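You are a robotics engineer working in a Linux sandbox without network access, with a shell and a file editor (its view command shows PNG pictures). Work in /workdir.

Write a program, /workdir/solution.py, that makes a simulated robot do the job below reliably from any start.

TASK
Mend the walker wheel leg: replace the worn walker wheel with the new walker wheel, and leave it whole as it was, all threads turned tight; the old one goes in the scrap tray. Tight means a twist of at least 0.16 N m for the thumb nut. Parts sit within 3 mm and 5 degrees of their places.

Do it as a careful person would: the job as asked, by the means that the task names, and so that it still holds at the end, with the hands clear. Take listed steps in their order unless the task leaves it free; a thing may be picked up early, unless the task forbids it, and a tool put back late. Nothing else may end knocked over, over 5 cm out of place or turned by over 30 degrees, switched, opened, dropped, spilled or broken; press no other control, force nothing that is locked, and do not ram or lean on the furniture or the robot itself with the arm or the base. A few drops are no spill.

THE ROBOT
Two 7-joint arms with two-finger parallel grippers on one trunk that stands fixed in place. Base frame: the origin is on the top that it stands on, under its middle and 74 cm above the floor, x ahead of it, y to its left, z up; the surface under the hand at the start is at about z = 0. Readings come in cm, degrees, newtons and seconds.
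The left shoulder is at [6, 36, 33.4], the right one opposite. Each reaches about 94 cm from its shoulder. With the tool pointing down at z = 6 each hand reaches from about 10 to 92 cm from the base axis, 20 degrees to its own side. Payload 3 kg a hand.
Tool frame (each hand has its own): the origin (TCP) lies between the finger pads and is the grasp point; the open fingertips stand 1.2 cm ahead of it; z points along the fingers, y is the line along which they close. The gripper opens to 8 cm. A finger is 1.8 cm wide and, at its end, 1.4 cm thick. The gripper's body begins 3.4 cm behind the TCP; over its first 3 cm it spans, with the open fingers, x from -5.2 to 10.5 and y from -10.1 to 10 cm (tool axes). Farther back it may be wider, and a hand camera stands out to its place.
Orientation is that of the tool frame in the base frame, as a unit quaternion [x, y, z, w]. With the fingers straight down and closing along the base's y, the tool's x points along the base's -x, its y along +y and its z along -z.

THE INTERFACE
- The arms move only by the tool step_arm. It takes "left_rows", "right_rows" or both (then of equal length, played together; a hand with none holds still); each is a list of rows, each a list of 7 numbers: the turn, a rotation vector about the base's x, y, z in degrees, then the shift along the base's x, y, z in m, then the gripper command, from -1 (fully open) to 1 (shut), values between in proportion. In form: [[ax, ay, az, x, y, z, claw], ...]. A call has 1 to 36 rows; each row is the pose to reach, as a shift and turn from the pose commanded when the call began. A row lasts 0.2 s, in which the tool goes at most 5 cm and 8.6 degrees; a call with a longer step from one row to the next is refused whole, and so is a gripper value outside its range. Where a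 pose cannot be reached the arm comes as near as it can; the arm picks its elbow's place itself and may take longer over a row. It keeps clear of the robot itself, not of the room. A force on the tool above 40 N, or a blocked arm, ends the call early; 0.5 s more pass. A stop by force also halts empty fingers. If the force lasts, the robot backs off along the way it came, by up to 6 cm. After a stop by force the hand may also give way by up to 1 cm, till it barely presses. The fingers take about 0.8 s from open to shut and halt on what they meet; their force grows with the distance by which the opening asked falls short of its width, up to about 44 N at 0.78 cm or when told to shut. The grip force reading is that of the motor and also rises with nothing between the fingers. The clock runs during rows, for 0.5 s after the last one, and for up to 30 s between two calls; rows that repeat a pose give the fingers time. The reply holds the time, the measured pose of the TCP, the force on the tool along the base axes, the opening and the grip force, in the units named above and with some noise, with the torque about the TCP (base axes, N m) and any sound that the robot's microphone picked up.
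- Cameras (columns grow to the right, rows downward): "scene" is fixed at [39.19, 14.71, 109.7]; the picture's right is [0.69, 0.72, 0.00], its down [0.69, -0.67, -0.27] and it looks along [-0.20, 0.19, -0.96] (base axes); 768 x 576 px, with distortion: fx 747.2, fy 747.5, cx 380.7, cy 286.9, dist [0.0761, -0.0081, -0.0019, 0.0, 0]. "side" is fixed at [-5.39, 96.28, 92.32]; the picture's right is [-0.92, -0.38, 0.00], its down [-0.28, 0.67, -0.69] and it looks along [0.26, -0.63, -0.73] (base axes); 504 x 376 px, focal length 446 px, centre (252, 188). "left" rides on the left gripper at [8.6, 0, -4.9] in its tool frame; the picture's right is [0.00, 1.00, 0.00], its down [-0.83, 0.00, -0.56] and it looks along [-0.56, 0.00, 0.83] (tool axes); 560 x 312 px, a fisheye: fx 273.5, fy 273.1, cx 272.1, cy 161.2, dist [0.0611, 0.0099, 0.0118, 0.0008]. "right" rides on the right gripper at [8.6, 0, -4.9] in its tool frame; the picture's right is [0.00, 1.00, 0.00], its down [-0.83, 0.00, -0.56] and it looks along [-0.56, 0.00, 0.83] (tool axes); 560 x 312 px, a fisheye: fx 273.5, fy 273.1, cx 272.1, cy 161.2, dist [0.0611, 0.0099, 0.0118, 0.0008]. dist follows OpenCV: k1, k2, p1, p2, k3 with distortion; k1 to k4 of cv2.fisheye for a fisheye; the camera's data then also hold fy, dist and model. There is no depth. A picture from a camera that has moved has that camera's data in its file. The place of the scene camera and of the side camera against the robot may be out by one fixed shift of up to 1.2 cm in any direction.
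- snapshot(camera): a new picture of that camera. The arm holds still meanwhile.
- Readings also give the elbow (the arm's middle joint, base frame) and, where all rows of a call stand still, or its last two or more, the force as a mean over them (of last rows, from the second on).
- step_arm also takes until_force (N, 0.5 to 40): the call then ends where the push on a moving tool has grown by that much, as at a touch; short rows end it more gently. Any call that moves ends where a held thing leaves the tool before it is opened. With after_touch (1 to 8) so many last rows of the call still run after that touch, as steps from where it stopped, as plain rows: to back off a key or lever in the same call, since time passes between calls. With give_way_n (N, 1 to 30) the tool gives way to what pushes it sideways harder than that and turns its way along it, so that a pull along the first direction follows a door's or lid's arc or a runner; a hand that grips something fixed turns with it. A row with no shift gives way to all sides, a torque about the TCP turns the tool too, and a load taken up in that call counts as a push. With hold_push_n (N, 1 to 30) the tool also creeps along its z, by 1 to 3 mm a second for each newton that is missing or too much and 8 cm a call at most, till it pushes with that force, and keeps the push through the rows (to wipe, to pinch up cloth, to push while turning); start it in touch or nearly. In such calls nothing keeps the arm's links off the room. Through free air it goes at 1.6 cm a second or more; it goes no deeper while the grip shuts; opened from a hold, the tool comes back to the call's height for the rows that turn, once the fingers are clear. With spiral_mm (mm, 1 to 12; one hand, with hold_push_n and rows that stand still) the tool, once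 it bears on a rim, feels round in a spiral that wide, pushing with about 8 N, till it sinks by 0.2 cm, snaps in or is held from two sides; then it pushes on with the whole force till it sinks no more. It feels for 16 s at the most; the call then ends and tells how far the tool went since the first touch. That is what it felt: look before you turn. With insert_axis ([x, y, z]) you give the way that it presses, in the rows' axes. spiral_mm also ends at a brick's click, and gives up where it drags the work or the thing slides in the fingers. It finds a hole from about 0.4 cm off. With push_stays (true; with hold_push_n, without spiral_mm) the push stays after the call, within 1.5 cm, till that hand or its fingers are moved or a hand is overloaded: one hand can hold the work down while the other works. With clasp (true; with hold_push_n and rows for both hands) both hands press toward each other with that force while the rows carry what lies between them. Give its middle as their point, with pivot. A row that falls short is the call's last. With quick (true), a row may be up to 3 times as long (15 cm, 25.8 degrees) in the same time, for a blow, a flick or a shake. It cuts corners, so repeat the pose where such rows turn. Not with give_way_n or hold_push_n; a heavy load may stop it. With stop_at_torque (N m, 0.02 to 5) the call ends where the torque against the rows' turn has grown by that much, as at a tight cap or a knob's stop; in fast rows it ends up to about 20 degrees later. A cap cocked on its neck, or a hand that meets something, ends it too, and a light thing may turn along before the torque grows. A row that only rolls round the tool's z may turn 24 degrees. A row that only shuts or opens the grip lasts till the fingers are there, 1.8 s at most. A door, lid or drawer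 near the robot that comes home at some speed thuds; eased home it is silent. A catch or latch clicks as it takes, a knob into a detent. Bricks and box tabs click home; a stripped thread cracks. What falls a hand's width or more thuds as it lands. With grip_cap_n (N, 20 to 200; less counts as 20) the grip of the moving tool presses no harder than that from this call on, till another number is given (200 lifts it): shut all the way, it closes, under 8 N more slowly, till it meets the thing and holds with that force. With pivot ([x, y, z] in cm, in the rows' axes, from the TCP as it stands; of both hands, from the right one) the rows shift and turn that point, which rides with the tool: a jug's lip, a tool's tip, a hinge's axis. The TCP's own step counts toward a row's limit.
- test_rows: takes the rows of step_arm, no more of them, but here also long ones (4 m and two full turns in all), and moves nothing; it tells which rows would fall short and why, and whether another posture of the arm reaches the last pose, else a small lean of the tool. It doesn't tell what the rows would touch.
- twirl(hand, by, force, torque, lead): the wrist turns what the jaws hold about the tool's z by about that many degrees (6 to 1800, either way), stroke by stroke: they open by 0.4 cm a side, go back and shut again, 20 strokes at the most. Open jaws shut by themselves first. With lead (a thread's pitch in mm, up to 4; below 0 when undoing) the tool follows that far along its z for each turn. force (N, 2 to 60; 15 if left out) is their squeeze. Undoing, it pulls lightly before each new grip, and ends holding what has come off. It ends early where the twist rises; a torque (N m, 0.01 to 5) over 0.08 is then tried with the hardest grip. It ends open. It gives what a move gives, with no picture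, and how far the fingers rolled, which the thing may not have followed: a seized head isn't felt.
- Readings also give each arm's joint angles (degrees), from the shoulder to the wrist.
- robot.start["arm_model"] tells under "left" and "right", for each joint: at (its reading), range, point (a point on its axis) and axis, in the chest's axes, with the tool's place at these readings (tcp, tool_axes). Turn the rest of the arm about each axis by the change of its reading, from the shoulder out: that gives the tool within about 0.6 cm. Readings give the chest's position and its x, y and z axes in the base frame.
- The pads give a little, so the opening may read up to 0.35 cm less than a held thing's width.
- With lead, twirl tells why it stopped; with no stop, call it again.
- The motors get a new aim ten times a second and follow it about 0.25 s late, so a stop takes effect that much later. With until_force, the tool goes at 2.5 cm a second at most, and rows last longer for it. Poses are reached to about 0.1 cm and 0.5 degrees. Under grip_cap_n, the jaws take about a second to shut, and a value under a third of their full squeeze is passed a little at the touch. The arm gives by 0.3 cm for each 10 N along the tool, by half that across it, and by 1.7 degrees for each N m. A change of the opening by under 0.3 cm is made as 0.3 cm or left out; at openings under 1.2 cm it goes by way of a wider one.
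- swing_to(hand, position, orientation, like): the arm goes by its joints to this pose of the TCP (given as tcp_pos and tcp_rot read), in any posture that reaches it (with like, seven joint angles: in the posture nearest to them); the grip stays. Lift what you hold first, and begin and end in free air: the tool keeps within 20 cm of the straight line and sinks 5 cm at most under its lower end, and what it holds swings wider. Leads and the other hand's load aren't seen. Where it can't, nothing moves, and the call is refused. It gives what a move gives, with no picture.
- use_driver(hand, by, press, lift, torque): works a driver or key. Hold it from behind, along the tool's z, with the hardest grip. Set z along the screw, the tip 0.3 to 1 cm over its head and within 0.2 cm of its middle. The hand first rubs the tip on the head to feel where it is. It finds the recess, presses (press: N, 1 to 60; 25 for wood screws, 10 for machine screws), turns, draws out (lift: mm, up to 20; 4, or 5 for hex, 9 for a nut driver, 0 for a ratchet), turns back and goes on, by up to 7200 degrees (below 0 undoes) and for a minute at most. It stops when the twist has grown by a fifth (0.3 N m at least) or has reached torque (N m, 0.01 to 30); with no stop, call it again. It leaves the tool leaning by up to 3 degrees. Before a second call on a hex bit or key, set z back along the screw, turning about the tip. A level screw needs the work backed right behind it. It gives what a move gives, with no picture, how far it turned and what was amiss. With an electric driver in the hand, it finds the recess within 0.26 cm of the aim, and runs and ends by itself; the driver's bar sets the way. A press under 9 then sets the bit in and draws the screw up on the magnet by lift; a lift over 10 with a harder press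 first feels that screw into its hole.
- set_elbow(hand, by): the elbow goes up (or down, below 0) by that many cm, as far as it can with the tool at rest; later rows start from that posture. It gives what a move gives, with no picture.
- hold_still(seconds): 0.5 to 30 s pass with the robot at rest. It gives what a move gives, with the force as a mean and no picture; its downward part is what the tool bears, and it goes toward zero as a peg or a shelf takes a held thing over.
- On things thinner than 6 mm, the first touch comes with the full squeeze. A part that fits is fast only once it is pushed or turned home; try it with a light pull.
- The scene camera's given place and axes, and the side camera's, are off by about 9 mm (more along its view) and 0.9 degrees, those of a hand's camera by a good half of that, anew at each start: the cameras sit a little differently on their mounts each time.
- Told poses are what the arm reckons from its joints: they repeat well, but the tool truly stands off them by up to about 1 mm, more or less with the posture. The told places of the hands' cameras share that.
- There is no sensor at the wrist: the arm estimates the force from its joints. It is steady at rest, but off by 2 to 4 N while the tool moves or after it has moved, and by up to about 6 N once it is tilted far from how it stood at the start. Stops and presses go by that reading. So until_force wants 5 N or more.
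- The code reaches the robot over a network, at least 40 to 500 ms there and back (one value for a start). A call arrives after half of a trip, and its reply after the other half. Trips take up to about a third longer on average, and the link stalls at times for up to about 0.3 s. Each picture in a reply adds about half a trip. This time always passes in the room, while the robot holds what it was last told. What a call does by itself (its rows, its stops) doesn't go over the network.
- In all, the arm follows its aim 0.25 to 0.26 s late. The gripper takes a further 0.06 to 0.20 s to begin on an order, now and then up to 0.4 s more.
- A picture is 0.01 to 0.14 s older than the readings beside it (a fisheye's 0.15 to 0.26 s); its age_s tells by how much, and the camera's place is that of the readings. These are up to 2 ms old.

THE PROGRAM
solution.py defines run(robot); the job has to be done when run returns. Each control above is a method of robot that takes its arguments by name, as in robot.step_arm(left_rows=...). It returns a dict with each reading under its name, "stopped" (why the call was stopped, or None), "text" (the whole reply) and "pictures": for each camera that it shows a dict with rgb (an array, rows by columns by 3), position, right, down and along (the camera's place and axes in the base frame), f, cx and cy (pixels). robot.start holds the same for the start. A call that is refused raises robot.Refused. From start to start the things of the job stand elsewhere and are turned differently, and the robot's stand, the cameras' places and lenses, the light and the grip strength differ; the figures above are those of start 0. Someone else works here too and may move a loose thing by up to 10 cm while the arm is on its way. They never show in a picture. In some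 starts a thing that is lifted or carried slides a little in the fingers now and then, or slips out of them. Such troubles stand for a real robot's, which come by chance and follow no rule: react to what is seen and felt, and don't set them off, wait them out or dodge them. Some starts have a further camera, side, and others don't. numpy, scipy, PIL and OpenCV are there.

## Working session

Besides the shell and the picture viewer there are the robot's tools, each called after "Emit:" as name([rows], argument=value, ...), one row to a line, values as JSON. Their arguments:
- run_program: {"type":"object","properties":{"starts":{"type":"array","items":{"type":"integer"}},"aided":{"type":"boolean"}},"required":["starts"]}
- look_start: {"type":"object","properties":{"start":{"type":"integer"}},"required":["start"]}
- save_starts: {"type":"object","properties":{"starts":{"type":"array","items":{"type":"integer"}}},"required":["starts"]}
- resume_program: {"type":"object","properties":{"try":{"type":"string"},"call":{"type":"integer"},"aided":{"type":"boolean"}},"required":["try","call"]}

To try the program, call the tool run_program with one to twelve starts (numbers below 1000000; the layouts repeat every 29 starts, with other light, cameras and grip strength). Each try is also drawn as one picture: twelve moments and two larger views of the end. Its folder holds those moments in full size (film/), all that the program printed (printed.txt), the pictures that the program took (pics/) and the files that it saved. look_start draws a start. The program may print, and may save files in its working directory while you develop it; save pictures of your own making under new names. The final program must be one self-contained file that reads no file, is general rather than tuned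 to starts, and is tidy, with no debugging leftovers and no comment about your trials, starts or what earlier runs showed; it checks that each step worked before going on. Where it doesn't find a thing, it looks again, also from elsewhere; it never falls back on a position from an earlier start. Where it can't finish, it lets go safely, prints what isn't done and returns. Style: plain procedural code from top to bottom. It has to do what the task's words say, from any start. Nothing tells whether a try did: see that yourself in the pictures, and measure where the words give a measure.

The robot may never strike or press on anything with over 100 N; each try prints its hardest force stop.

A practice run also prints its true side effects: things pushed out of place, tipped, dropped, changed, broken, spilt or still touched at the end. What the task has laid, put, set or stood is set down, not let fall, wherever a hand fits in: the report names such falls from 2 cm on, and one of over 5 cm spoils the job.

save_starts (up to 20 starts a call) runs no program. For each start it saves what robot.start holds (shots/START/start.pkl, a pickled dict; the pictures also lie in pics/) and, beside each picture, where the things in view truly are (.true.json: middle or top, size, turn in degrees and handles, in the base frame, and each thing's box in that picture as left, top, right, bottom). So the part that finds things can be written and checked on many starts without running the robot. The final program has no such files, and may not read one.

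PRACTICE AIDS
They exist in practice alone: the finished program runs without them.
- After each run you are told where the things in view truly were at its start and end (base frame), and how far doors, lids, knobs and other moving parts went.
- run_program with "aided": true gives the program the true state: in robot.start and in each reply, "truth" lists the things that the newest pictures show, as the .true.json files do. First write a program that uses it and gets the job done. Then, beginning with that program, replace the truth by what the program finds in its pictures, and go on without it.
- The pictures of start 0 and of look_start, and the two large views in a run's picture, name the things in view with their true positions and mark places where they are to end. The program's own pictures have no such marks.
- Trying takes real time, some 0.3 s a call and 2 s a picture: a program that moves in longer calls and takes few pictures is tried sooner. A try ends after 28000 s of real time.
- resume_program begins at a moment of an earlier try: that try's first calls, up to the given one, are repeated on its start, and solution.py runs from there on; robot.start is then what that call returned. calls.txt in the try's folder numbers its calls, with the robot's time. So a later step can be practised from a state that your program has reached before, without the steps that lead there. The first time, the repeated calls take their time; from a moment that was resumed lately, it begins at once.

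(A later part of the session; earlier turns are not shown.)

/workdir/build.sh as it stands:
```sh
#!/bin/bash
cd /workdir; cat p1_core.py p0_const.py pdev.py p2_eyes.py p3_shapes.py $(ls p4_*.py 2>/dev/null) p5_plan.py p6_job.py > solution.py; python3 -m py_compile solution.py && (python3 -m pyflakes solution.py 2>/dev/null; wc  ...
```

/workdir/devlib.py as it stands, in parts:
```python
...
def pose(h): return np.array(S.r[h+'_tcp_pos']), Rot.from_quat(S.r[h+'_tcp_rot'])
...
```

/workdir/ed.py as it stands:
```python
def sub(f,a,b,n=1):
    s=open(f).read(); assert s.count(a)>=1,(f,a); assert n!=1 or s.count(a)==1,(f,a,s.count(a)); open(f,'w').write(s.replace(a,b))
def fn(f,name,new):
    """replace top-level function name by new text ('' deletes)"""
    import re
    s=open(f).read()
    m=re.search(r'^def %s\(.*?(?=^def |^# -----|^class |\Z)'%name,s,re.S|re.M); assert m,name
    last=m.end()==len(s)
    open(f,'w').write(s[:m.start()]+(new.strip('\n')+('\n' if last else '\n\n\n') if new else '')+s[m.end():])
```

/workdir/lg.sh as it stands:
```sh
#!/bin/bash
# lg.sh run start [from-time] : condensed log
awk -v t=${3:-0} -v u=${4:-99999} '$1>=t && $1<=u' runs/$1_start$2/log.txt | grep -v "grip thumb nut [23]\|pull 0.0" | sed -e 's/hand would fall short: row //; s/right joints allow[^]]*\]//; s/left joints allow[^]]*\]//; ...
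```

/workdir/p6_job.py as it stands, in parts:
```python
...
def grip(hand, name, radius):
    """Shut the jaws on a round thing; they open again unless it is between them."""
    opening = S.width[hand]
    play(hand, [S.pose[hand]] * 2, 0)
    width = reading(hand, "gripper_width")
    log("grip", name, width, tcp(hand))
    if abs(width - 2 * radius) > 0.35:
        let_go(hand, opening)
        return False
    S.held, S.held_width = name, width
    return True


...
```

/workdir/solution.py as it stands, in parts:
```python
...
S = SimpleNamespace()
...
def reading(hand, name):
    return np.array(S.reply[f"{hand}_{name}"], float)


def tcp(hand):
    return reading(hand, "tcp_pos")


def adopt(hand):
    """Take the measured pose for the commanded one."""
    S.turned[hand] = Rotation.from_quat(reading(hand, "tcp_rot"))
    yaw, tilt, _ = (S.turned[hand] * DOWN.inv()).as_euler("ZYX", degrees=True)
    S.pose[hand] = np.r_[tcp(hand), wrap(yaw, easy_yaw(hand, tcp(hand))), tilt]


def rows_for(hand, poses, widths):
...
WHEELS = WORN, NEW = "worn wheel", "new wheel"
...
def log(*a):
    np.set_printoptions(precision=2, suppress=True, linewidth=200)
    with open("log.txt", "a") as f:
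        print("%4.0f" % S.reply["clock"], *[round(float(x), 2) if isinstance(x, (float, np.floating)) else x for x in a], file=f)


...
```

```bash
cd /workdir; mkdir -p bak5; cp p*.py solution.py bak5/; for s in 128 134 135 136 137 138 141 142 143 144 147 150; do echo "== $s rolled: $(grep twirl runs/035_start$s/log.txt | awk '{printf "%d ", $NF}')"; ./lg.sh 035 $s | grep -E "STOP|SLIP|TROUBLE|pose |fetch|caught|spiral|early" | grep -v "heard: pop\|heard: snap" | cut -c1-200; done; for d in runs/035_start*; do echo "$(basename $d): $(awk '/ ref /{n=$3} / held \[/{gsub(/[\[\]]/,""); printf "| %s %.1f %.1f (%s) ", n, $3,$4,$NF} / helix /{gsub(/[\[\]]/,""); printf "h %.1f ", $5} / parked /{if(n) printf "PARK "}' $d/log.txt)"; done
```

```text
== 128 rolled: 282 2 
== 134 rolled: 307 1 
 192 STOP stopped in row 9 (right hand): the held thing left the tool; ["", 'heard: thud'] [14.8 14.31 8.28] 0.0
 192 SLIP washer [14.8 14.31 8.28]
 210 pose washer 0.86 [18.64 14.7 0.17] [ 0.05 -0.05 -1. ] 4
 354 pose washer 0.87 [18.64 14.67 0.18] [-0.05 -0.01 1. ] 4
 409 pose thumb nut 0.87 [27.56 8.18 0.88] [0. 0.01 1. ] 4
 428 fetch thumb nut [ 27.56 8.18 1.9 213.97 47. ] 0.0 [27.55 8.23 1.9 ]
 435 STOP stopped in row 5 (right hand): the held thing left the tool; [""] [23.92 -1.95 7.56] 0.0
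 435 SLIP thumb nut [23.92 -1.95 7.56]
 456 pose thumb nut 0.82 [24.83 -6.17 0.5 ] [ 0.04 -0.04 -1. ] 4
 478 fetch thumb nut [ 24.83 -6.17 1.59 222.71 -32. ] 0.0 [24.82 -6.12 1.56]
 512 pose thumb nut 0.57 [24.43 -0.27 1.56] [ 0.54 -0.84 0.03] 4
 532 fetch thumb nut [ 24.43 -0.27 1.96 -57.19 32. ] 0.0 [24.46 -0.26 1.97]
 566 pose thumb nut 0.86 [24.06 2.01 0.9 ] [-0.06 -0. 1. ] 4
== 135 rolled: 293 113 
 437 pose washer 0.83 [20.22 -8.09 0.04] [-0.03 0.06 1. ] 4
 444 STOP stopped in row 4 (right hand): the arm was blocked (arm near the robot's body); ["", 'stops so far: 1'] [18.21 -8.6 7.38] 4.28
 460 pose washer 0.83 [20.17 -8.04 0.11] [ 0.03 -0.06 -1. ] 4
 478 fetch washer [ 20.17 -8.04 1.1 138.12 0. ] 0.0 [20.28 -8.06 1.3 ]
 515 pose washer 0.84 [20.3 -7.84 0.03] [-0.03 0.03 1. ] 4
== 136 rolled: 288 1 
== 137 rolled: 292 36 
== 138 rolled: 333 28 
 508 pose washer 0.77 [21.15 -2.19 0.21] [ 0.11 -0.04 -0.99] 4
 589 STOP stopped in row 20 (right hand): the held thing left the tool; ["", 'heard: thud'] [22.14 10.24 18.66] 0.0
 589 SLIP thumb nut [22.14 10.24 18.66]
 625 pose thumb nut 0.89 [18.79 8.19 0.7 ] [ 0.08 -0.01 1. ] 4
== 141 rolled: 281 0 
== 142 rolled: 277 36 
 254 STOP out of reach ['right hand out of reach, approached as far as the arm can: row 4 (row 4: the other arm; 2.3 cm and 0.0 d)', ""] [16.01 15.89 18.87] 4.33
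 671 pose axle cap 0.89 [14.5 -5.21 0.77] [0.03 0.04 1. ] 4
 697 STOP stopped in row 4 (right hand): the held thing left the tool; [""] [22.69 1.79 16.16] 0.0
 697 SLIP axle cap [22.69 1.79 16.16]
 713 pose axle cap 0.94 [18.93 -0.89 0.76] [-0.01 0.01 1. ] 4
== 143 rolled: 293 0 
 366 STOP stopped in row 1 (right hand): the force on the tool passed its limit at 40 N ; ["", 'stops so far: 1, the hardest at 40 N'] [ 33.8 -10.01 1.54] 2.97
 367 SLIP washer [33.81 -9.97 6.96]
 387 pose washer 0.9 [ 34.05 -10.02 0.13] [ 0.02 0.06 -1. ] 4
== 144 rolled: 323 1 
== 147 rolled: 267 1 
== 150 rolled: 319 0 
035_start128: | spacer 1.9 0.7 (0.66) h -4.2 | washer -0.0 0.5 (0.78) h -3.5 | thumb 0.4 0.5 (0.61) h -3.0 | axle -0.0 0.4 (0.7) h -3.7 
035_start134: | spacer 2.8 0.2 (0.64) h -3.4 | washer 0.8 0.3 (0.79) h -3.5 PARK PARK | thumb 0.9 0.3 (0.65) h -4.2 | axle 0.8 0.3 (0.59) h -3.0 
035_start135: | spacer 0.3 -0.7 (0.78) h -3.5 | washer -3.6 -0.3 (0.42) PARK PARK | washer -0.1 -0.4 (0.75) h -4.3 | thumb -0.3 -0.6 (0.67) h -4.2 | axle -0.1 -0.7 (0.75) h -4.6 
035_start136: | spacer 2.3 1.3 (0.68) h -3.8 | washer -1.7 1.3 (0.83) h -3.6 | thumb 1.2 1.5 (0.66) h -3.5 | axle 0.2 1.4 (0.7) h -3.7 
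035_start137: | spacer 1.1 0.2 (0.75) h -3.4 | washer -1.8 0.4 (0.78) h -4.5 | thumb 0.3 0.4 (0.72) h -3.1 | axle 0.1 0.2 (0.78) h -3.6 
035_start138: | spacer 0.8 -0.6 (0.4) h -3.2 | washer -3.8 0.1 (0.47) PARK | washer -0.9 -0.4 (0.68) h -4.0 | thumb 0.5 -0.1 (0.54) h -3.9 | axle -0.9 -0.4 (0.54) h -4.2 
035_start141: | spacer 0.7 -0.3 (0.73) h -3.5 | washer -1.5 -0.2 (0.73) h -3.7 | thumb 0.3 -0.5 (0.75) h -3.9 | axle -1.1 -0.4 (0.7) h -3.7 
035_start142: | spacer -0.2 -0.1 (0.86) h -3.5 | washer -1.7 -1.0 (0.88) h -3.7 | thumb -0.3 -0.6 (0.8) h -3.3 | axle -1.5 -0.3 (0.6) h -3.4 
035_start143: | spacer 0.9 1.2 (0.87) h -3.8 | washer -1.6 0.9 (0.78) h -3.4 | thumb 0.0 0.8 (0.76) h -2.7 | axle 0.9 0.7 (0.64) h -4.2 
035_start144: | spacer 1.2 -0.3 (0.79) h -4.3 | washer -2.1 -0.7 (0.75) h -3.4 | thumb 0.7 -0.6 (0.48) h -4.1 | axle 0.3 -0.2 (0.7) h -4.3 
035_start147: | spacer 1.3 -0.4 (0.47) h -4.6 | washer -0.7 -0.2 (0.65) h -4.4 | thumb 0.1 -0.2 (0.65) h -3.6 | axle -0.1 -0.3 (0.7) h -3.6 
035_start150: | spacer 2.0 0.3 (0.83) h -4.6 | washer -0.1 0.5 (0.76) h -3.7 | thumb 2.5 0.5 (0.64) h -3.6 | axle 0.2 0.4 (0.67) h -4.2 
```

```bash
cd /workdir; W=260 ./lg.sh 035 135 395 520; echo; W=220 ./lg.sh 035 143 345 400; echo;  W=220 ./lg.sh 035 134 395 460; echo; W=220 ./lg.sh 035 142 235 275; echo;  W=220 ./lg.sh 035 142 640 730
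```

```text
 401 ref washer 1.28 [-0.03 0.06 -0.05] 0.7 [0.03 1.28 1.33]
 402 grip washer 2.48 [20.14 -8.1 1.29]
 408 held [-3.57 -0.27 0. ] 0.42
 423 parked washer [20.13 -8.03 1.57] [48.52 0.1 ] 5.5 0
 427 part washer 0.92 [20.21 -8.11 0.12]
 437 pose washer 0.83 [20.22 -8.09 0.04] [-0.03 0.06 1. ] 4
 437 search washer [20.13 -8.03 0. ] [20.22 -8.09 -0.09]
 444 STOP stopped in row 4 (right hand): the arm was blocked (arm near the robot's body); ["", 'stops so far: 1'] [18.21 -8.6 7.38] 4.28
 449 part washer 0.93 [20.18 -7.96 0.12]
 460 pose washer 0.83 [20.17 -8.04 0.11] [ 0.03 -0.06 -1. ] 4
 460 search washer [20.22 -8.09 0. ] [20.17 -8.04 -0.02]
 478 fetch washer [ 20.17 -8.04 1.1 138.12 0. ] 0.0 [20.28 -8.06 1.3 ]
 480 grip washer 2.48 [20.28 -8.06 1.31]
 500 parked washer [20.07 -7.96 1.37] [48.67 -3.9 ] 5.5 0
 505 part washer 0.91 [20.32 -7.88 0.12]
 515 pose washer 0.84 [20.3 -7.84 0.03] [-0.03 0.03 1. ] 4
 515 search washer [20.07 -7.97 0. ] [20.3 -7.84 -0.09]

 350 down spacer 9.81
 354 part washer 0.82 [33.87 -9.98 0.12]
 354 fit washer [ 33.85 -10. 0. 0. 0. ] 0.64 0.08 [ 33.92 -10.03 1.2 102.93 0. ]
 365 ref washer 1.25 [-0. -0.08 -0.05] 0.71 [-0. 1.25 1.3 ]
 366 STOP stopped in row 1 (right hand): the force on the tool passed its limit at 40 N ; ["", 'stops so far: 1, the hardest at 40 N'] [ 33.8 -10.01 1.54] 2.97
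 366 grip washer 2.97 [ 33.8 -10.01 1.54]
 367 SLIP washer [33.81 -9.97 6.96]
 372 part washer 0.91 [34.01 -9.93 0.12]
 387 pose washer 0.9 [ 34.05 -10.02 0.13] [ 0.02 0.06 -1. ] 4
 387 search washer [33.81 -9.97 0. ] [ 34.05 -10.02 0.01]
 398 part washer 0.8 [34.07 -9.91 0.12]
 398 fit washer [34.05 -9.95 0. 0. 0. ] 0.67 0.07 [ 34.05 -10.02 1.2 102.8 0. ]

 397 part thumb nut 0.89 [27.58 8.13 0.86]
 409 pose thumb nut 0.87 [27.56 8.18 0.88] [0. 0.01 1. ] 4
 409 search thumb nut [28. 3.11 0. ] [27.56 8.18 0.01]
 428 fetch thumb nut [ 27.56 8.18 1.9 213.97 47. ] 0.0 [27.55 8.23 1.9 ]
 431 TEST 12 (row 7: the robot's body; 4.9 cm AP [ 13.95 14.11 7.5 185.97 41.58]
 431 TEST 16 (row 11: the robot's body; 4.9 c AP [ 13.95 14.11 7.5 185.97 41.58]
 431 TEST 16 (row 11: the robot's body; 5.9 c AP [ 13.95 14.11 7.5 185.97 41.58]
 431 TEST 17 (row 12: the robot's body; 4.9 c AP [ 13.95 14.11 7.5 185.97 41.58]
 431 TEST 17 (row 12: the robot's body; 5.9 c AP [ 13.95 14.11 7.5 185.97 41.58]
 431 TEST 13 (row 6: the robot's body; 0.6 cm AP [ 13.95 14.11 7.5 185.97 41.58]
 431 TEST 17 (row 12: the robot's body; 4.9 c AP [ 13.95 14.11 7.5 185.97 41.58]
 431 TEST 17 (row 12: the robot's body; 4.9 c AP [ 13.95 14.11 7.5 185.97 41.58]
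 431 TEST 17 (row 12: the robot's body; 4.9 c AP [ 13.95 14.11 7.5 185.97 41.58]
 431 TEST 17 (row 12: the robot's body; 4.9 c AP [ 13.95 14.11 7.5 185.97 41.58]
 431 TEST 18 (row 13: the robot's body; 5.8 c AP [ 13.95 14.11 7.5 185.97 41.58]
 431 TEST 18 (row 13: the robot's body; 4.9 c AP [ 13.95 14.11 7.5 185.97 41.58]
 435 STOP stopped in row 5 (right hand): the held thing left the tool; [""] [23.92 -1.95 7.56] 0.0
 435 SLIP thumb nut [23.92 -1.95 7.56]
 442 swing [ 40.3 -31.9 4.2 142.6 2.3 69.2 -2. ] None
 446 part thumb nut 0.94 [24.78 -6.21 0.86]
 456 pose thumb nut 0.82 [24.83 -6.17 0.5 ] [ 0.04 -0.04 -1. ] 4
 456 search thumb nut [23.92 -1.95 0. ] [24.83 -6.17 -0.36]

 251 parked washer [16.06 15.9 1.34] [184.1 0. ] 7 0
 254 STOP out of reach ['right hand out of reach, approached as far as the arm can: row 4 (row 4: the other arm; 2.3 cm and 0.0 d)', ""] [16.01 15.89 18.87] 4.33
 259 swing [ 40.3 -32. 4. 142.6 2.3 69.4 -2. ] None
 270 grip spacer 1.88 [36.01 3.89 11.31]

 644 part axle cap 0.91 [20.08 1.94 0.72]
 644 fit axle cap [20.13 1.93 0. 0. 0. ] 0.95 0.12 [20.02 1.98 1.2 39.73 0. ]
 652 ref axle cap 1.45 [-0.12 -0.27 0.31] 0.18 [-0.02 1.45 1.45]
 654 grip axle cap 0.0 [20.13 1.97 1.44]
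 660 part axle cap 0.91 [14.43 -5.23 0.72]
 671 pose axle cap 0.89 [14.5 -5.21 0.77] [0.03 0.04 1. ] 4
 671 search axle cap [20.13 1.93 0. ] [14.5 -5.21 0.04]
 682 part axle cap 0.91 [14.46 -5.24 0.72]
 682 fit axle cap [14.5 -5.22 0. 0. 0. ] 0.87 0.01 [14.5 -5.21 1.2 29.56 0. ]
 691 ref axle cap 1.39 [-0.04 -0.03 0.03] 0.81 [-0.03 1.39 1.36]
 693 grip axle cap 1.69 [14.57 -5.25 1.38]
 697 STOP stopped in row 4 (right hand): the held thing left the tool; [""] [22.69 1.79 16.16] 0.0
 697 SLIP axle cap [22.69 1.79 16.16]
 702 part axle cap 0.94 [18.9 -0.86 0.72]
 713 pose axle cap 0.94 [18.93 -0.89 0.76] [-0.01 0.01 1. ] 4
 713 search axle cap [22.69 1.79 0. ] [18.93 -0.89 0.03]
 724 part axle cap 0.9 [18.98 -0.84 0.72]
 724 fit axle cap [18.94 -0.88 0. 0. 0. ] 0.96 0.02 [18.93 -0.89 1.2 39.77 0. ]
```

```bash
cd /workdir; python3 - <<'E'
from ed import *
sub('p6_job.py','''    play(hand, [S.pose[hand]] * 2, 0)
    width = reading(hand, "gripper_width")
    log("grip", name, width, tcp(hand))
    if abs(width - 2 * radius) > 0.35:''','''    stopped = play(hand, [S.pose[hand]] * 2, 0)
    width = reading(hand, "gripper_width")
    log("grip", name, width, tcp(hand))
    if stopped or abs(width - 2 * radius) > 0.35:''')
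E
cat > probe_chaos.py <<'E'


_play = play
CH = {}
def play(hand, poses, width=None, **options):
    if not CH:
        rng = np.random.default_rng(int(abs(S.robot.start["left_tcp_pos"][0]) * 1000))
        CH.update({WORN: rng.uniform(8, 34), NEW: rng.uniform(4, 36)})
    name = S.held
    if name in WHEELS and CH[name] > 0 and "hold_push_n" not in options:
        way = np.cumsum(np.linalg.norm(np.diff(np.array([S.pose[hand], *poses])[:, :3], axis=0), axis=1))
        if way[-1] > CH[name]:
            k = int(np.argmax(way > CH[name])) + 1
            CH[name] = 0
            if _play(hand, poses[:k], width, **options):
                return "stopped"
            rest = list(poses[k:k + 3]) + [poses[min(k + 2, len(poses) - 1)]] * 3
            S.reply = S.robot.step_arm(**{f"{hand}_rows": rows_for(hand, rest, [3.6] * len(rest))})
            adopt(hand)
            r = S.robot.snapshot(camera="scene"); t = r.get("truth"); t = t.get("things") if isinstance(t, dict) else t
            log("CHAOS", name, np.array(poses[k - 1]), [(x["centre"], x["tilt"]) for x in t if x["name"] == name.replace(" ", " walker ")])
            S.held_width = 9
            return _play(hand, [S.pose[hand]] * 3, 0)
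        CH[name] -= way[-1]
    return _play(hand, poses, width, **options)
E
./build.sh && cat probe_chaos.py >> solution.py
```

```text
1617 solution.py
```

Emit:
run_program(starts=[128,134,135,136,137,138,141,144], aided=true)

```text
start 128: the program ran to its end; ended at 1203 s after 643 calls; force stops 0; side effects: ww worn was dropped, not set down; picture: runs/036_start128/film.png
truly, at the start (base frame, cm): new walker wheel middle [23.2, -17.4, 1.7], turned -172.0 degrees; spacer bush middle [36.0, 4.0, 10.5], turned -90.0 degrees; axle washer middle [36.0, 4.0, 11.3], turned -90.0 degrees; thumb nut middle [36.0, 4.0, 12.2], turned -90.0 degrees; axle cap middle [36.0, 4.0, 14.1], turned -90.0 degrees; worn walker wheel middle [36.0, 4.0, 8.1], turned -90.0 degrees; scrap top [56.4, -13.3, 0.4], turned -93.0 degrees; wheel leaflet middle [55.7, 21.7, 13.3], turned -94.0 degrees; scrap tray middle [56.4, -13.3, 1.8], turned -93.0 degrees; knurled knob middle [41.0, -41.0, 1.0], turned -90.0 degrees; window lid middle [33.0, -42.5, 1.2], turned -90.0 degrees
truly, at the end (base frame, cm): new walker wheel middle [23.2, -17.4, 1.7], turned -172.0 degrees; spacer bush middle [40.0, -18.0, 0.7], turned -161.0 degrees; axle washer middle [39.9, -10.0, 0.1], turned -61.0 degrees; thumb nut middle [11.9, 9.9, 0.7], turned 180.0 degrees; axle cap middle [20.1, 0.0, 0.9], turned -135.0 degrees; worn walker wheel middle [41.2, -3.9, 1.8], turned 147.0 degrees; scrap top [56.4, -13.3, 0.4], turned -93.0 degrees; scrap tray middle [56.4, -13.3, 1.8], turned -93.0 degrees; wheel leaflet middle [55.9, 21.8, 13.3], turned -94.0 degrees; peg board middle [23.5, 20.0, 0.9], turned -90.0 degrees; knurled knob middle [41.0, -41.0, 1.0], turned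 -90.0 degrees; dispenser battery middle [29.0, -63.0, 0.7], turned -90.0 degrees; dispenser battery middle [24.0, -63.0, 0.7], turned -90.0 degrees; battery hatch middle [25.5, -53.5, 1.1], turned -90.0 degrees; window lid middle [33.0, -42.5, 1.2], turned -90.0 degrees; cup wheel middle [41.5, -55.5, 1.5], turned -50.0 degrees
Stopped: many tries have failed. Not done: put the worn wheel in the tray, gather the small parts, put the new wheel on, put the spacer on, put the washer on, put the thumb nut on, put the axle cap on

start 134: the program ran to its end; ended at 590 s after 451 calls; force stops 0; side effects: none; picture: runs/036_start134/film.png
truly, at the start (base frame, cm): new walker wheel middle [22.5, -18.0, 1.7], turned -148.0 degrees; spacer bush middle [36.0, 14.0, 10.5], turned -90.0 degrees; axle washer middle [36.0, 14.0, 11.3], turned -90.0 degrees; thumb nut middle [36.0, 14.0, 12.2], turned -90.0 degrees; axle cap middle [36.0, 14.0, 14.1], turned -90.0 degrees; worn walker wheel middle [36.0, 14.0, 8.1], turned -90.0 degrees; scrap top [45.5, -7.8, 0.4], turned -61.0 degrees; wheel leaflet middle [60.5, 30.2, 13.3], turned -86.0 degrees; scrap tray middle [45.5, -7.8, 1.8], turned -61.0 degrees
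truly, at the end (base frame, cm): new walker wheel middle [36.0, 14.0, 8.1], turned 161.0 degrees; spacer bush middle [19.9, 2.1, 0.7], turned -155.0 degrees; axle washer middle [14.0, 14.0, 0.1], turned -98.0 degrees; thumb nut middle [28.0, 2.1, 0.7], turned 18.0 degrees; axle cap middle [21.9, 10.1, 0.9], turned 177.0 degrees; worn walker wheel middle [45.9, -8.9, 2.1], turned -92.0 degrees; scrap top [46.4, -9.0, 0.4], turned -57.0 degrees; peg board middle [23.5, 30.0, 0.9], turned -90.0 degrees; wheel leaflet middle [60.5, 30.2, 13.3], turned -86.0 degrees; scrap tray middle [46.4, -9.0, 1.8], turned -57.0 degrees
Stopped: many tries have failed. Not done: put the new wheel on, put the spacer on, put the washer on, put the thumb nut on, put the axle cap on

start 135: the program ran to its end; ended at 685 s after 439 calls; force stops 0; side effects: none; picture: runs/036_start135/film.png
truly, at the start (base frame, cm): new walker wheel middle [20.9, -25.8, 1.7], turned 86.0 degrees; spacer bush middle [36.0, -6.0, 10.5], turned -90.0 degrees; axle washer middle [36.0, -6.0, 11.3], turned -90.0 degrees; thumb nut middle [36.0, -6.0, 12.2], turned -90.0 degrees; axle cap middle [36.0, -6.0, 14.1], turned -90.0 degrees; worn walker wheel middle [36.0, -6.0, 8.1], turned -90.0 degrees; scrap top [49.0, -29.1, 0.4], turned -116.0 degrees; wheel leaflet middle [54.7, 5.4, 13.3], turned -90.0 degrees; scrap tray middle [49.0, -29.1, 1.8], turned -116.0 degrees; knurled knob middle [41.0, -51.0, 1.0], turned -90.0 degrees; window lid middle [33.0, -52.5, 1.2], turned -90.0 degrees; alarm lens middle [25.0, -54.5, 1.2], turned -90.0 degrees
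truly, at the end (base frame, cm): new walker wheel middle [38.6, -8.4, 6.0], turned 46.0 degrees; spacer bush middle [14.1, -2.1, 0.7], turned -13.0 degrees; axle washer middle [16.1, 6.0, 0.1], turned 2.0 degrees; thumb nut middle [12.1, 14.0, 0.7], turned 107.0 degrees; axle cap middle [12.0, 5.9, 0.9], turned -8.0 degrees; worn walker wheel middle [50.8, -32.4, 2.1], turned 127.0 degrees; scrap top [51.0, -32.6, 0.4], turned -108.0 degrees; scrap tray middle [51.0, -32.6, 1.8], turned -108.0 degrees; knurled knob middle [41.0, -51.0, 1.0], turned -90.0 degrees; wheel leaflet middle [54.7, 5.4, 13.3], turned -90.0 degrees; window lid middle [33.0, -52.5, 1.2], turned -90.0 degrees
Stopped: the new wheel was not found. Not done: put the new wheel on, put the spacer on, put the washer on, put the thumb nut on, put the axle cap on

start 136: the program ran to its end; ended at 750 s after 521 calls; force stops 1, the hardest at 46 N; side effects: none; picture: runs/036_start136/film.png
truly, at the start (base frame, cm): new walker wheel middle [18.3, -14.4, 1.7], turned -38.0 degrees; spacer bush middle [36.0, 4.0, 10.5], turned -90.0 degrees; axle washer middle [36.0, 4.0, 11.3], turned -90.0 degrees; thumb nut middle [36.0, 4.0, 12.2], turned -90.0 degrees; axle cap middle [36.0, 4.0, 14.1], turned -90.0 degrees; worn walker wheel middle [36.0, 4.0, 8.1], turned -90.0 degrees; scrap top [51.9, -19.2, 0.4], turned -89.0 degrees; wheel leaflet middle [59.6, 17.3, 13.3], turned -85.0 degrees; scrap tray middle [51.9, -19.2, 1.8], turned -89.0 degrees; knurled knob middle [41.0, -41.0, 1.0], turned -90.0 degrees; window lid middle [33.0, -42.5, 1.2], turned -90.0 degrees
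truly, at the end (base frame, cm): new walker wheel middle [36.0, 3.9, 8.1], turned -33.0 degrees; spacer bush middle [42.0, -8.0, 0.7], turned -58.0 degrees; axle washer middle [35.9, -10.0, 0.1], turned -73.0 degrees; thumb nut middle [11.8, 9.9, 0.7], turned -167.0 degrees; axle cap middle [19.9, 2.0, 0.9], turned -149.0 degrees; worn walker wheel middle [51.8, -19.2, 2.1], turned -93.0 degrees; scrap top [51.9, -19.2, 0.4], turned -89.0 degrees; peg board middle [23.5, 20.0, 0.9], turned -90.0 degrees; wheel leaflet middle [59.6, 17.3, 13.3], turned -85.0 degrees; scrap tray middle [51.9, -19.2, 1.8], turned -89.0 degrees
Stopped: many tries have failed. Not done: put the new wheel on, put the spacer on, put the washer on, put the thumb nut on, put the axle cap on

start 137: the program ran to its end; ended at 717 s after 388 calls; force stops 1, the hardest at 40 N; side effects: ww worn was dropped, not set down; picture: runs/036_start137/film.png
truly, at the start (base frame, cm): new walker wheel middle [17.2, 2.3, 1.7], turned -35.0 degrees; spacer bush middle [31.0, 9.0, 10.5], turned -90.0 degrees; axle washer middle [31.0, 9.0, 11.3], turned -90.0 degrees; thumb nut middle [31.0, 9.0, 12.2], turned -90.0 degrees; axle cap middle [31.0, 9.0, 14.1], turned -90.0 degrees; worn walker wheel middle [31.0, 9.0, 8.1], turned -90.0 degrees; scrap top [36.4, -17.6, 0.4], turned -98.0 degrees; wheel leaflet middle [50.6, 27.7, 13.3], turned -92.0 degrees; scrap tray middle [36.4, -17.6, 1.8], turned -98.0 degrees; knurled knob middle [36.0, -36.0, 1.0], turned -90.0 degrees
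truly, at the end (base frame, cm): new walker wheel middle [31.0, 9.0, 8.1], turned -38.0 degrees; spacer bush middle [31.0, 9.0, 10.5], turned -76.0 degrees; axle washer middle [31.0, 8.9, 11.3], turned -153.0 degrees; thumb nut middle [31.0, 9.0, 12.2], turned -87.0 degrees; axle cap middle [31.0, 9.0, 14.1], turned 167.0 degrees; worn walker wheel middle [36.5, -16.7, 2.1], turned -100.0 degrees; scrap top [36.4, -17.5, 0.4], turned -98.0 degrees; peg board middle [18.5, 25.0, 0.9], turned -90.0 degrees; wheel leaflet middle [50.6, 27.7, 13.3], turned -92.0 degrees; scrap tray middle [36.4, -17.5, 1.8], turned -98.0 degrees
Done.

start 138: the program ran to its end; ended at 1267 s after 649 calls; force stops 1, the hardest at 40 N; side effects: none; picture: runs/036_start138/film.png
truly, at the start (base frame, cm): new walker wheel middle [16.8, 7.4, 1.7], turned 91.0 degrees; spacer bush middle [31.0, 14.0, 10.5], turned -90.0 degrees; axle washer middle [31.0, 14.0, 11.3], turned -90.0 degrees; thumb nut middle [31.0, 14.0, 12.2], turned -90.0 degrees; axle cap middle [31.0, 14.0, 14.1], turned -90.0 degrees; worn walker wheel middle [31.0, 14.0, 8.1], turned -90.0 degrees; scrap top [38.3, -5.9, 0.4], turned -111.0 degrees; wheel leaflet middle [53.0, 34.7, 13.3], turned -95.0 degrees; scrap tray middle [38.3, -5.9, 1.8], turned -111.0 degrees; peg board middle [18.5, 30.0, 0.9], turned -90.0 degrees
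truly, at the end (base frame, cm): new walker wheel middle [31.0, 14.0, 8.1], turned -74.0 degrees; spacer bush middle [31.1, 14.0, 10.5], turned -123.0 degrees; axle washer middle [31.0, 14.0, 11.3], turned -94.0 degrees; thumb nut middle [31.0, 14.0, 12.2], turned 0.0 degrees; axle cap middle [31.0, 14.0, 14.1], turned -3.0 degrees; worn walker wheel middle [38.2, -6.1, 2.1], turned 165.0 degrees; scrap top [38.2, -6.0, 0.4], turned -111.0 degrees; peg board middle [18.5, 30.0, 0.9], turned -90.0 degrees; scrap tray middle [38.2, -6.0, 1.8], turned -111.0 degrees; wheel leaflet middle [53.0, 34.7, 13.3], turned -95.0 degrees
Done.

start 141: the program ran to its end; ended at 779 s after 433 calls; force stops 0; side effects: ww worn was dropped, not set down; picture: runs/036_start141/film.png
truly, at the start (base frame, cm): new walker wheel middle [15.5, -8.1, 1.7], turned -127.0 degrees; spacer bush middle [36.0, 14.0, 10.5], turned -90.0 degrees; axle washer middle [36.0, 14.0, 11.3], turned -90.0 degrees; thumb nut middle [36.0, 14.0, 12.2], turned -90.0 degrees; axle cap middle [36.0, 14.0, 14.1], turned -90.0 degrees; worn walker wheel middle [36.0, 14.0, 8.1], turned -90.0 degrees; scrap top [39.9, -12.7, 0.4], turned -119.0 degrees; tablet stand middle [78.1, 51.7, 54.5], turned 85.0 degrees; tablet computer middle [79.8, 51.6, 57.1], turned 85.0 degrees; wheel leaflet middle [58.2, 23.9, 13.3], turned -92.0 degrees; scrap tray middle [39.9, -12.7, 1.8], turned -119.0 degrees; knurled knob middle [41.0, -31.0, 1.0], turned -90.0 degrees
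truly, at the end (base frame, cm): new walker wheel middle [15.5, -8.1, 1.7], turned -127.0 degrees; spacer bush middle [18.1, 6.0, 0.7], turned 60.0 degrees; axle washer middle [14.0, 12.0, 0.1], turned -84.0 degrees; thumb nut middle [25.7, 2.0, 0.7], turned 14.0 degrees; axle cap middle [22.1, 10.1, 0.9], turned 177.0 degrees; worn walker wheel middle [30.4, -4.2, 2.7], turned 46.0 degrees; scrap top [40.4, -13.1, 0.4], turned -120.0 degrees; scrap tray middle [40.4, -13.1, 1.8], turned -120.0 degrees; knurled knob middle [41.0, -31.0, 1.0], turned -90.0 degrees; window lid middle [33.0, -32.5, 1.2], turned -90.0 degrees; wheel leaflet middle [58.2, 23.9, 13.3], turned -92.0 degrees; alarm lens middle [25.0, -34.5, 1.2], turned -90.0 degrees; peg board middle [23.5, 30.0, 0.9], turned -90.0 degrees; tablet stand middle [78.1, 51.7, 54.5], turned 85.0 degrees
Stopped: many tries have failed. Not done: put the worn wheel in the tray, gather the small parts, put the new wheel on, put the spacer on, put the washer on, put the thumb nut on, put the axle cap on

start 144: the program ran to its end; ended at 680 s after 359 calls; force stops 1, the hardest at 40 N; side effects: ww worn was dropped, not set down; picture: runs/036_start144/film.png
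truly, at the start (base frame, cm): new walker wheel middle [17.8, -5.8, 1.7], turned 72.0 degrees; spacer bush middle [36.0, 4.0, 10.5], turned -90.0 degrees; axle washer middle [36.0, 4.0, 11.3], turned -90.0 degrees; thumb nut middle [36.0, 4.0, 12.2], turned -90.0 degrees; axle cap middle [36.0, 4.0, 14.1], turned -90.0 degrees; worn walker wheel middle [36.0, 4.0, 8.1], turned -90.0 degrees; scrap top [39.5, -14.7, 0.4], turned -116.0 degrees; wheel leaflet middle [57.5, 26.0, 13.3], turned -101.0 degrees; scrap tray middle [39.5, -14.7, 1.8], turned -116.0 degrees; peg board middle [23.5, 20.0, 0.9], turned -90.0 degrees; knurled knob middle [41.0, -41.0, 1.0], turned -90.0 degrees
truly, at the end (base frame, cm): new walker wheel middle [36.0, 4.1, 8.1], turned 75.0 degrees; spacer bush middle [36.0, 4.1, 10.5], turned -91.0 degrees; axle washer middle [36.1, 4.0, 11.3], turned -90.0 degrees; thumb nut middle [36.0, 4.0, 12.2], turned -135.0 degrees; axle cap middle [36.0, 4.0, 14.1], turned 149.0 degrees; worn walker wheel middle [37.6, -13.0, 3.7], turned -99.0 degrees; scrap top [39.6, -14.7, 0.4], turned -116.0 degrees; scrap tray middle [39.6, -14.7, 1.8], turned -116.0 degrees; peg board middle [23.5, 20.0, 0.9], turned -90.0 degrees; wheel leaflet middle [57.7, 26.0, 13.3], turned -101.0 degrees
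Done.
```

```bash
cd /workdir; ./build.sh; for s in 128 134 135 136; do echo "=== $s"; t=$(grep CHAOS runs/036_start$s/log.txt | head -1 | awk '{print $1}'); W=190 ./lg.sh 036 $s $t | grep -v "TEST\|^ *[0-9]* part\|swing" | head -32; done
```

```text
1617 solution.py
=== 128
 285 CHAOS worn wheel [ 39.67 -5.39 22.65 -51.87 34. ] [([41.2, -3.9, 1.8], 178)]
 287 SLIP worn wheel [40.4 -8.54 22.64]
 292 tray 0.98 [ 56.43 -13.2 -3.75]
 292 search tray [ 56.43 -13.36 0. ] [ 56.43 -13.2 -3.75]
 294 wheel worn wheel 0.83 [41. -3.94 4.05]
 294 search worn wheel [40.4 -8.54 0. ] [41. -3.94 1.8 ]
 326 mount left [ 0.12 -0.02 -0.68 -1.56 -0.04 0.77 41.23 -3.89] 0.48 [0.95 0.89 0.94 0.89 0.92]
 332 wheel worn wheel 0.56 [41.03 -4.09 4.05]
 332 fit worn wheel [41.13 -4.19 4.06 1.09 1.06] left [ 41.23 -3.89 14.55 -113.55 34. ] [ 41.23 -3.89 5.55 -113.55 34. ]
 338 grip worn wheel 0.0 [41.12 -4.16 5.57]
 361 tray 0.98 [ 56.43 -13.36 -2.75]
 361 search tray [ 56.43 -13.2 0. ] [ 56.43 -13.36 -2.75]
 382 wheel worn wheel 0.61 [41.13 -4.19 4.06]
 382 fit worn wheel [41.18 -4.2 4.02 1.07 0.99] left [ 41.13 -4.19 14.56 -113.85 34. ] [ 41.13 -4.19 5.56 -113.85 34. ]
 387 grip worn wheel 0.0 [41.17 -4.16 5.55]
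 409 tray 0.98 [ 56.43 -13.2 -2.75]
 409 search tray [ 56.43 -13.36 0. ] [ 56.43 -13.2 -2.75]
 429 wheel worn wheel 0.63 [41.18 -4.2 4.02]
 429 fit worn wheel [41.12 -4.22 4.06 0.79 1.35] left [ 41.18 -4.2 14.52 -113.81 34. ] [ 41.18 -4.2 5.52 -113.81 34. ]
 434 grip worn wheel 0.0 [41.12 -4.28 5.55]
 456 tray 0.98 [ 56.43 -13.2 -2.75]
 456 search tray [ 56.43 -13.2 0. ] [ 56.43 -13.2 -2.75]
 475 wheel worn wheel 0.64 [41.12 -4.22 4.06]
 475 fit worn wheel [41.12 -4.23 4.05 1.05 1.03] left [ 41.12 -4.22 14.56 -113.87 34. ] [ 41.12 -4.22 5.56 -113.87 34. ]
 482 grip worn wheel 0.0 [41.06 -4.23 5.55]
 503 tray 0.98 [ 56.43 -13.2 -2.75]
 503 search tray [ 56.43 -13.2 0. ] [ 56.43 -13.2 -2.75]
 522 wheel worn wheel 0.64 [41.12 -4.23 4.05]
 522 fit worn wheel [41.13 -4.22 4.03 0.94 0.99] left [ 41.12 -4.23 14.55 -113.88 34. ] [ 41.12 -4.23 5.55 -113.88 34. ]
 527 grip worn wheel 0.0 [41.08 -4.2 5.58]
 548 tray 0.98 [ 56.43 -13.2 -2.75]
 548 search tray [ 56.43 -13.2 0. ] [ 56.43 -13.2 -2.75]
=== 134
 250 CHAOS worn wheel [45.06 -5.03 15.15 80.43 34. ] [([45.2, -8.0, 2.1], 0)]
 251 SLIP worn wheel [45.48 -7.91 12.66]
 256 tray 0.53 [45.48 -7.89 28. ]
 256 search tray [45.48 -7.89 0. ] [45.48 -7.89 28. ]
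 258 wheel worn wheel 0.85 [45.28 -8.11 2.25]
 258 search worn wheel [45.48 -7.91 0. ] [45.28 -8.11 0. ]
 258 wheel worn wheel 0.92 [45.28 -7.91 2.65]
 258 in tray [45.28 -7.91 0.4 ] 0.56 [45.48 -7.73 28.25]
 264 wheel new wheel 0.45 [ 22.56 -18.13 2.25]
 264 fit new wheel [ 22.51 -17.93 2.22 -1.95 0.77] right [ 29.96 -18.33 12.75 52.87 34. ] [ 21.96 -18.33 3.75 52.87 34. ]
 269 grip new wheel 2.75 [ 22.5 -17.95 3.75]
 276 CHAOS new wheel [36.37 2.23 19.55 52.87 34. ] [([32.8, -6.1, 2.8], 160)]
 278 SLIP new wheel [35.96 14.09 22.95]
 282 wheel new wheel 0.36 [31.76 -3.51 8.65]
 282 search new wheel [35.96 14.09 0. ] None
 283 wheel new wheel 0.39 [30.96 -4.31 8.65]
 283 search new wheel [35.96 14.09 0. ] None
 285 wheel new wheel 0.24 [37.56 30.29 2.25]
 285 search new wheel [50.96 14.09 0. ] None
 288 wheel new wheel 0.25 [35.8 38.16 2.25]
 288 search new wheel [40.6 28.36 0. ] None
 292 wheel new wheel 0.26 [10.02 33.11 8.65]
 292 search new wheel [23.82 22.91 0. ] None
 294 wheel new wheel 0.49 [32.02 -5.93 4.05]
 294 search new wheel [23.82 5.27 0. ] [32.02 -5.93 1.8 ]
 300 wheel new wheel 0.45 [32.42 -6.13 4.05]
 300 fit new wheel [ 32.27 -5.95 4.21 -4.68 -18.02] right [32.02 -5.93 14.55 14.11 34. ] [32.02 -5.93 5.55 14.11 34. ]
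 305 grip new wheel 2.75 [32.23 -5.94 5.5 ]
 311 held wheel 0.5 [ -0.01 0.14 0.2 -5.2 -19.44]
 317 held wheel 0.51 [ 0.01 0.1 0.14 -12.11 -15.88]
 318 STOP out of reach ["right hand out of reach, approached as far as the arm can: row 3 (row 3: the robot's body; 0.8 cm and 0.0 d)", ""] [ 1.62 16.31 8.29] 2.75
 319 STOP out of reach ["right hand out of reach, approached as far as the arm can: row 2 (row 2: the robot's body; 0.4 cm and 0.0 d)", ""] [ 1.61 16.3 8.25] 2.75
=== 135
 284 CHAOS worn wheel [37.72 -9.62 22.65 99.89 34. ] [([39.0, -28.6, 2.7], 161)]
 286 SLIP worn wheel [ 40.32 -20.5 22.6 ]
 290 tray 0.96 [ 51.17 -32.71 72.25]
 290 search tray [ 49.13 -29.31 0. ] [ 51.17 -32.71 72.25]
 292 wheel worn wheel 0.71 [ 38.92 -28.7 4.05]
 292 search worn wheel [ 40.32 -20.5 0. ] [ 38.92 -28.7 1.8 ]
 301 wheel worn wheel 0.48 [ 38.72 -28.7 4.05]
 301 fit worn wheel [ 38.77 -28.64 3.84 -0.39 -0.65] right [ 38.92 -28.7 14.55 7.5 34. ] [ 38.92 -28.7 5.55 7.5 34. ]
 311 tray 0.92 [ 51.01 -32.71 72.25]
 311 search tray [ 51.17 -32.71 0. ] [ 51.01 -32.71 72.25]
 318 wheel worn wheel 0.49 [ 38.77 -28.44 3.84]
 318 fit worn wheel [ 38.43 -28.44 4.21 -6.54 -20.15] right [ 46.77 -28.64 14.34 -12.34 34. ] [ 38.77 -28.64 5.34 -12.34 34. ]
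 323 grip worn wheel 2.92 [ 38.4 -28.46 5.32]
 328 held wheel 0.52 [ 0.04 0.08 0.28 -18.69 -13.1 ]
 335 laid [ 51.07 -32.74 1.68] [ 51.01 -32.71 0.4 ]
 337 wheel worn wheel 0.49 [ 50.81 -32.51 2.65]
 337 in tray [ 50.81 -32.51 0.4 ] 0.14 [ 51.01 -32.55 72.25]
 365 mount left [ -0.26 -0.6 0.76 -0.53 0.3 -0.08 50.91 -32.43] 0.27 [0.94 0.57 0.97 0.95 0.96]
 378 wheel new wheel 0.32 [ 19.89 -25.03 2.25]
 378 fit new wheel [ 19.25 -24.23 2.8 -23.43 -22.62] left [ 28.89 -25.83 12.75 -21.46 34. ] [ 20.89 -25.83 3.75 -21.46 34. ]
 405 wheel new wheel 0.25 [ 20.45 -25.63 2.8 ]
 405 fit new wheel None left [ 27.25 -24.23 13.3 -12.59 34. ] [ 19.25 -24.23 4.3 -12.59 34. ]
 424 wheel new wheel 0.92 [ 20.85 -25.83 2.25]
 424 search new wheel [ 19.25 -24.23 0. ] [ 20.85 -25.83 0. ]
 442 wheel new wheel 0.32 [ 19.85 -25.03 2.25]
 442 fit new wheel [ 19.27 -24.23 2.87 -23.88 -21.91] left [ 28.85 -25.83 12.75 -21.49 34. ] [ 20.85 -25.83 3.75 -21.49 34. ]
 472 wheel new wheel 0.24 [ 20.47 -25.63 2.87]
 472 fit new wheel None left [ 27.27 -24.23 13.37 -12.57 34. ] [ 19.27 -24.23 4.37 -12.57 34. ]
 489 wheel new wheel 0.95 [ 20.87 -25.83 2.25]
 489 search new wheel [ 19.27 -24.23 0. ] [ 20.87 -25.83 0. ]
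 508 wheel new wheel 0.32 [ 20.47 -25.83 2.25]
 508 fit new wheel [ 20.61 -25.63 2.14 -8.45 3.47] left [ 28.87 -25.83 12.75 -21.47 34. ] [ 20.87 -25.83 3.75 -21.47 34. ]
=== 136
 272 CHAOS worn wheel [35.9 3.98 19.15 98.18 34. ] [([36.0, 4.0, 8.1], 0)]
 274 SLIP worn wheel [35.87 4.02 19.12]
 279 tray 0.98 [ 51.74 -19.16 1. ]
 279 search tray [ 51.74 -19.32 0. ] [ 51.74 -19.16 1. ]
 282 wheel worn wheel 0.91 [35.87 4.02 8.65]
 282 search worn wheel [35.87 4.02 0. ] [35.87 4.02 6.4 ]
 286 wheel worn wheel 0.93 [35.87 4.02 8.65]
 286 fit worn wheel [35.9 3.99 8.65 -0.07 0.77] right [35.87 4.02 19.15 98.24 34. ] [35.87 4.02 10.15 98.24 34. ]
 293 grip worn wheel 2.92 [35.93 3.98 10.18]
 300 held wheel 0.57 [-0.02 0.05 -0.06 0.38 0.27]
 308 laid [ 51.78 -19.09 0.36] [ 51.74 -19.16 0.4 ]
 311 wheel worn wheel 0.94 [ 51.74 -19.16 2.65]
 311 in tray [ 51.74 -19.16 0.4 ] 0.35 [ 51.74 -19.16 1. ]
 318 wheel new wheel 0.47 [ 18.3 -14.44 2.25]
 318 fit new wheel [ 18.21 -14.43 2.24 -0.2 0.72] right [ 26.1 -14.44 12.75 65.66 34. ] [ 18.1 -14.44 3.75 65.66 34. ]
 322 grip new wheel 2.84 [ 18.17 -14.41 3.74]
 330 CHAOS new wheel [35.13 0.82 22.95 68.18 34. ] [([29.8, -22.5, 1.8], 177)]
 331 SLIP new wheel [35.89 3.92 19.47]
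 336 wheel new wheel 0.25 [34.89 23.12 2.25]
 336 search new wheel [35.89 3.92 0. ] None
 338 wheel new wheel 0.26 [56.89 4.32 8.65]
 338 search new wheel [35.89 3.92 0. ] None
 341 wheel new wheel 0.27 [ 32.49 -17.48 8.65]
 341 search new wheel [50.89 3.92 0. ] None
 343 wheel new wheel 0.23 [36.53 35.79 2.25]
 343 search new wheel [40.53 18.19 0. ] None
 345 wheel new wheel 0.27 [34.35 7.74 8.65]
 345 search new wheel [23.75 12.74 0. ] None
 348 wheel new wheel 0.53 [ 29.35 -22.3 4.05]
 348 search new wheel [23.75 -4.9 0. ] [ 29.35 -22.3 1.8 ]
 355 wheel new wheel 0.35 [ 29.75 -22.5 4.05]
 355 fit new wheel [ 29.63 -22.47 3.27 0.24 0.47] right [ 29.35 -22.3 14.55 35.38 34. ] [ 29.35 -22.3 5.55 35.38 34. ]
```

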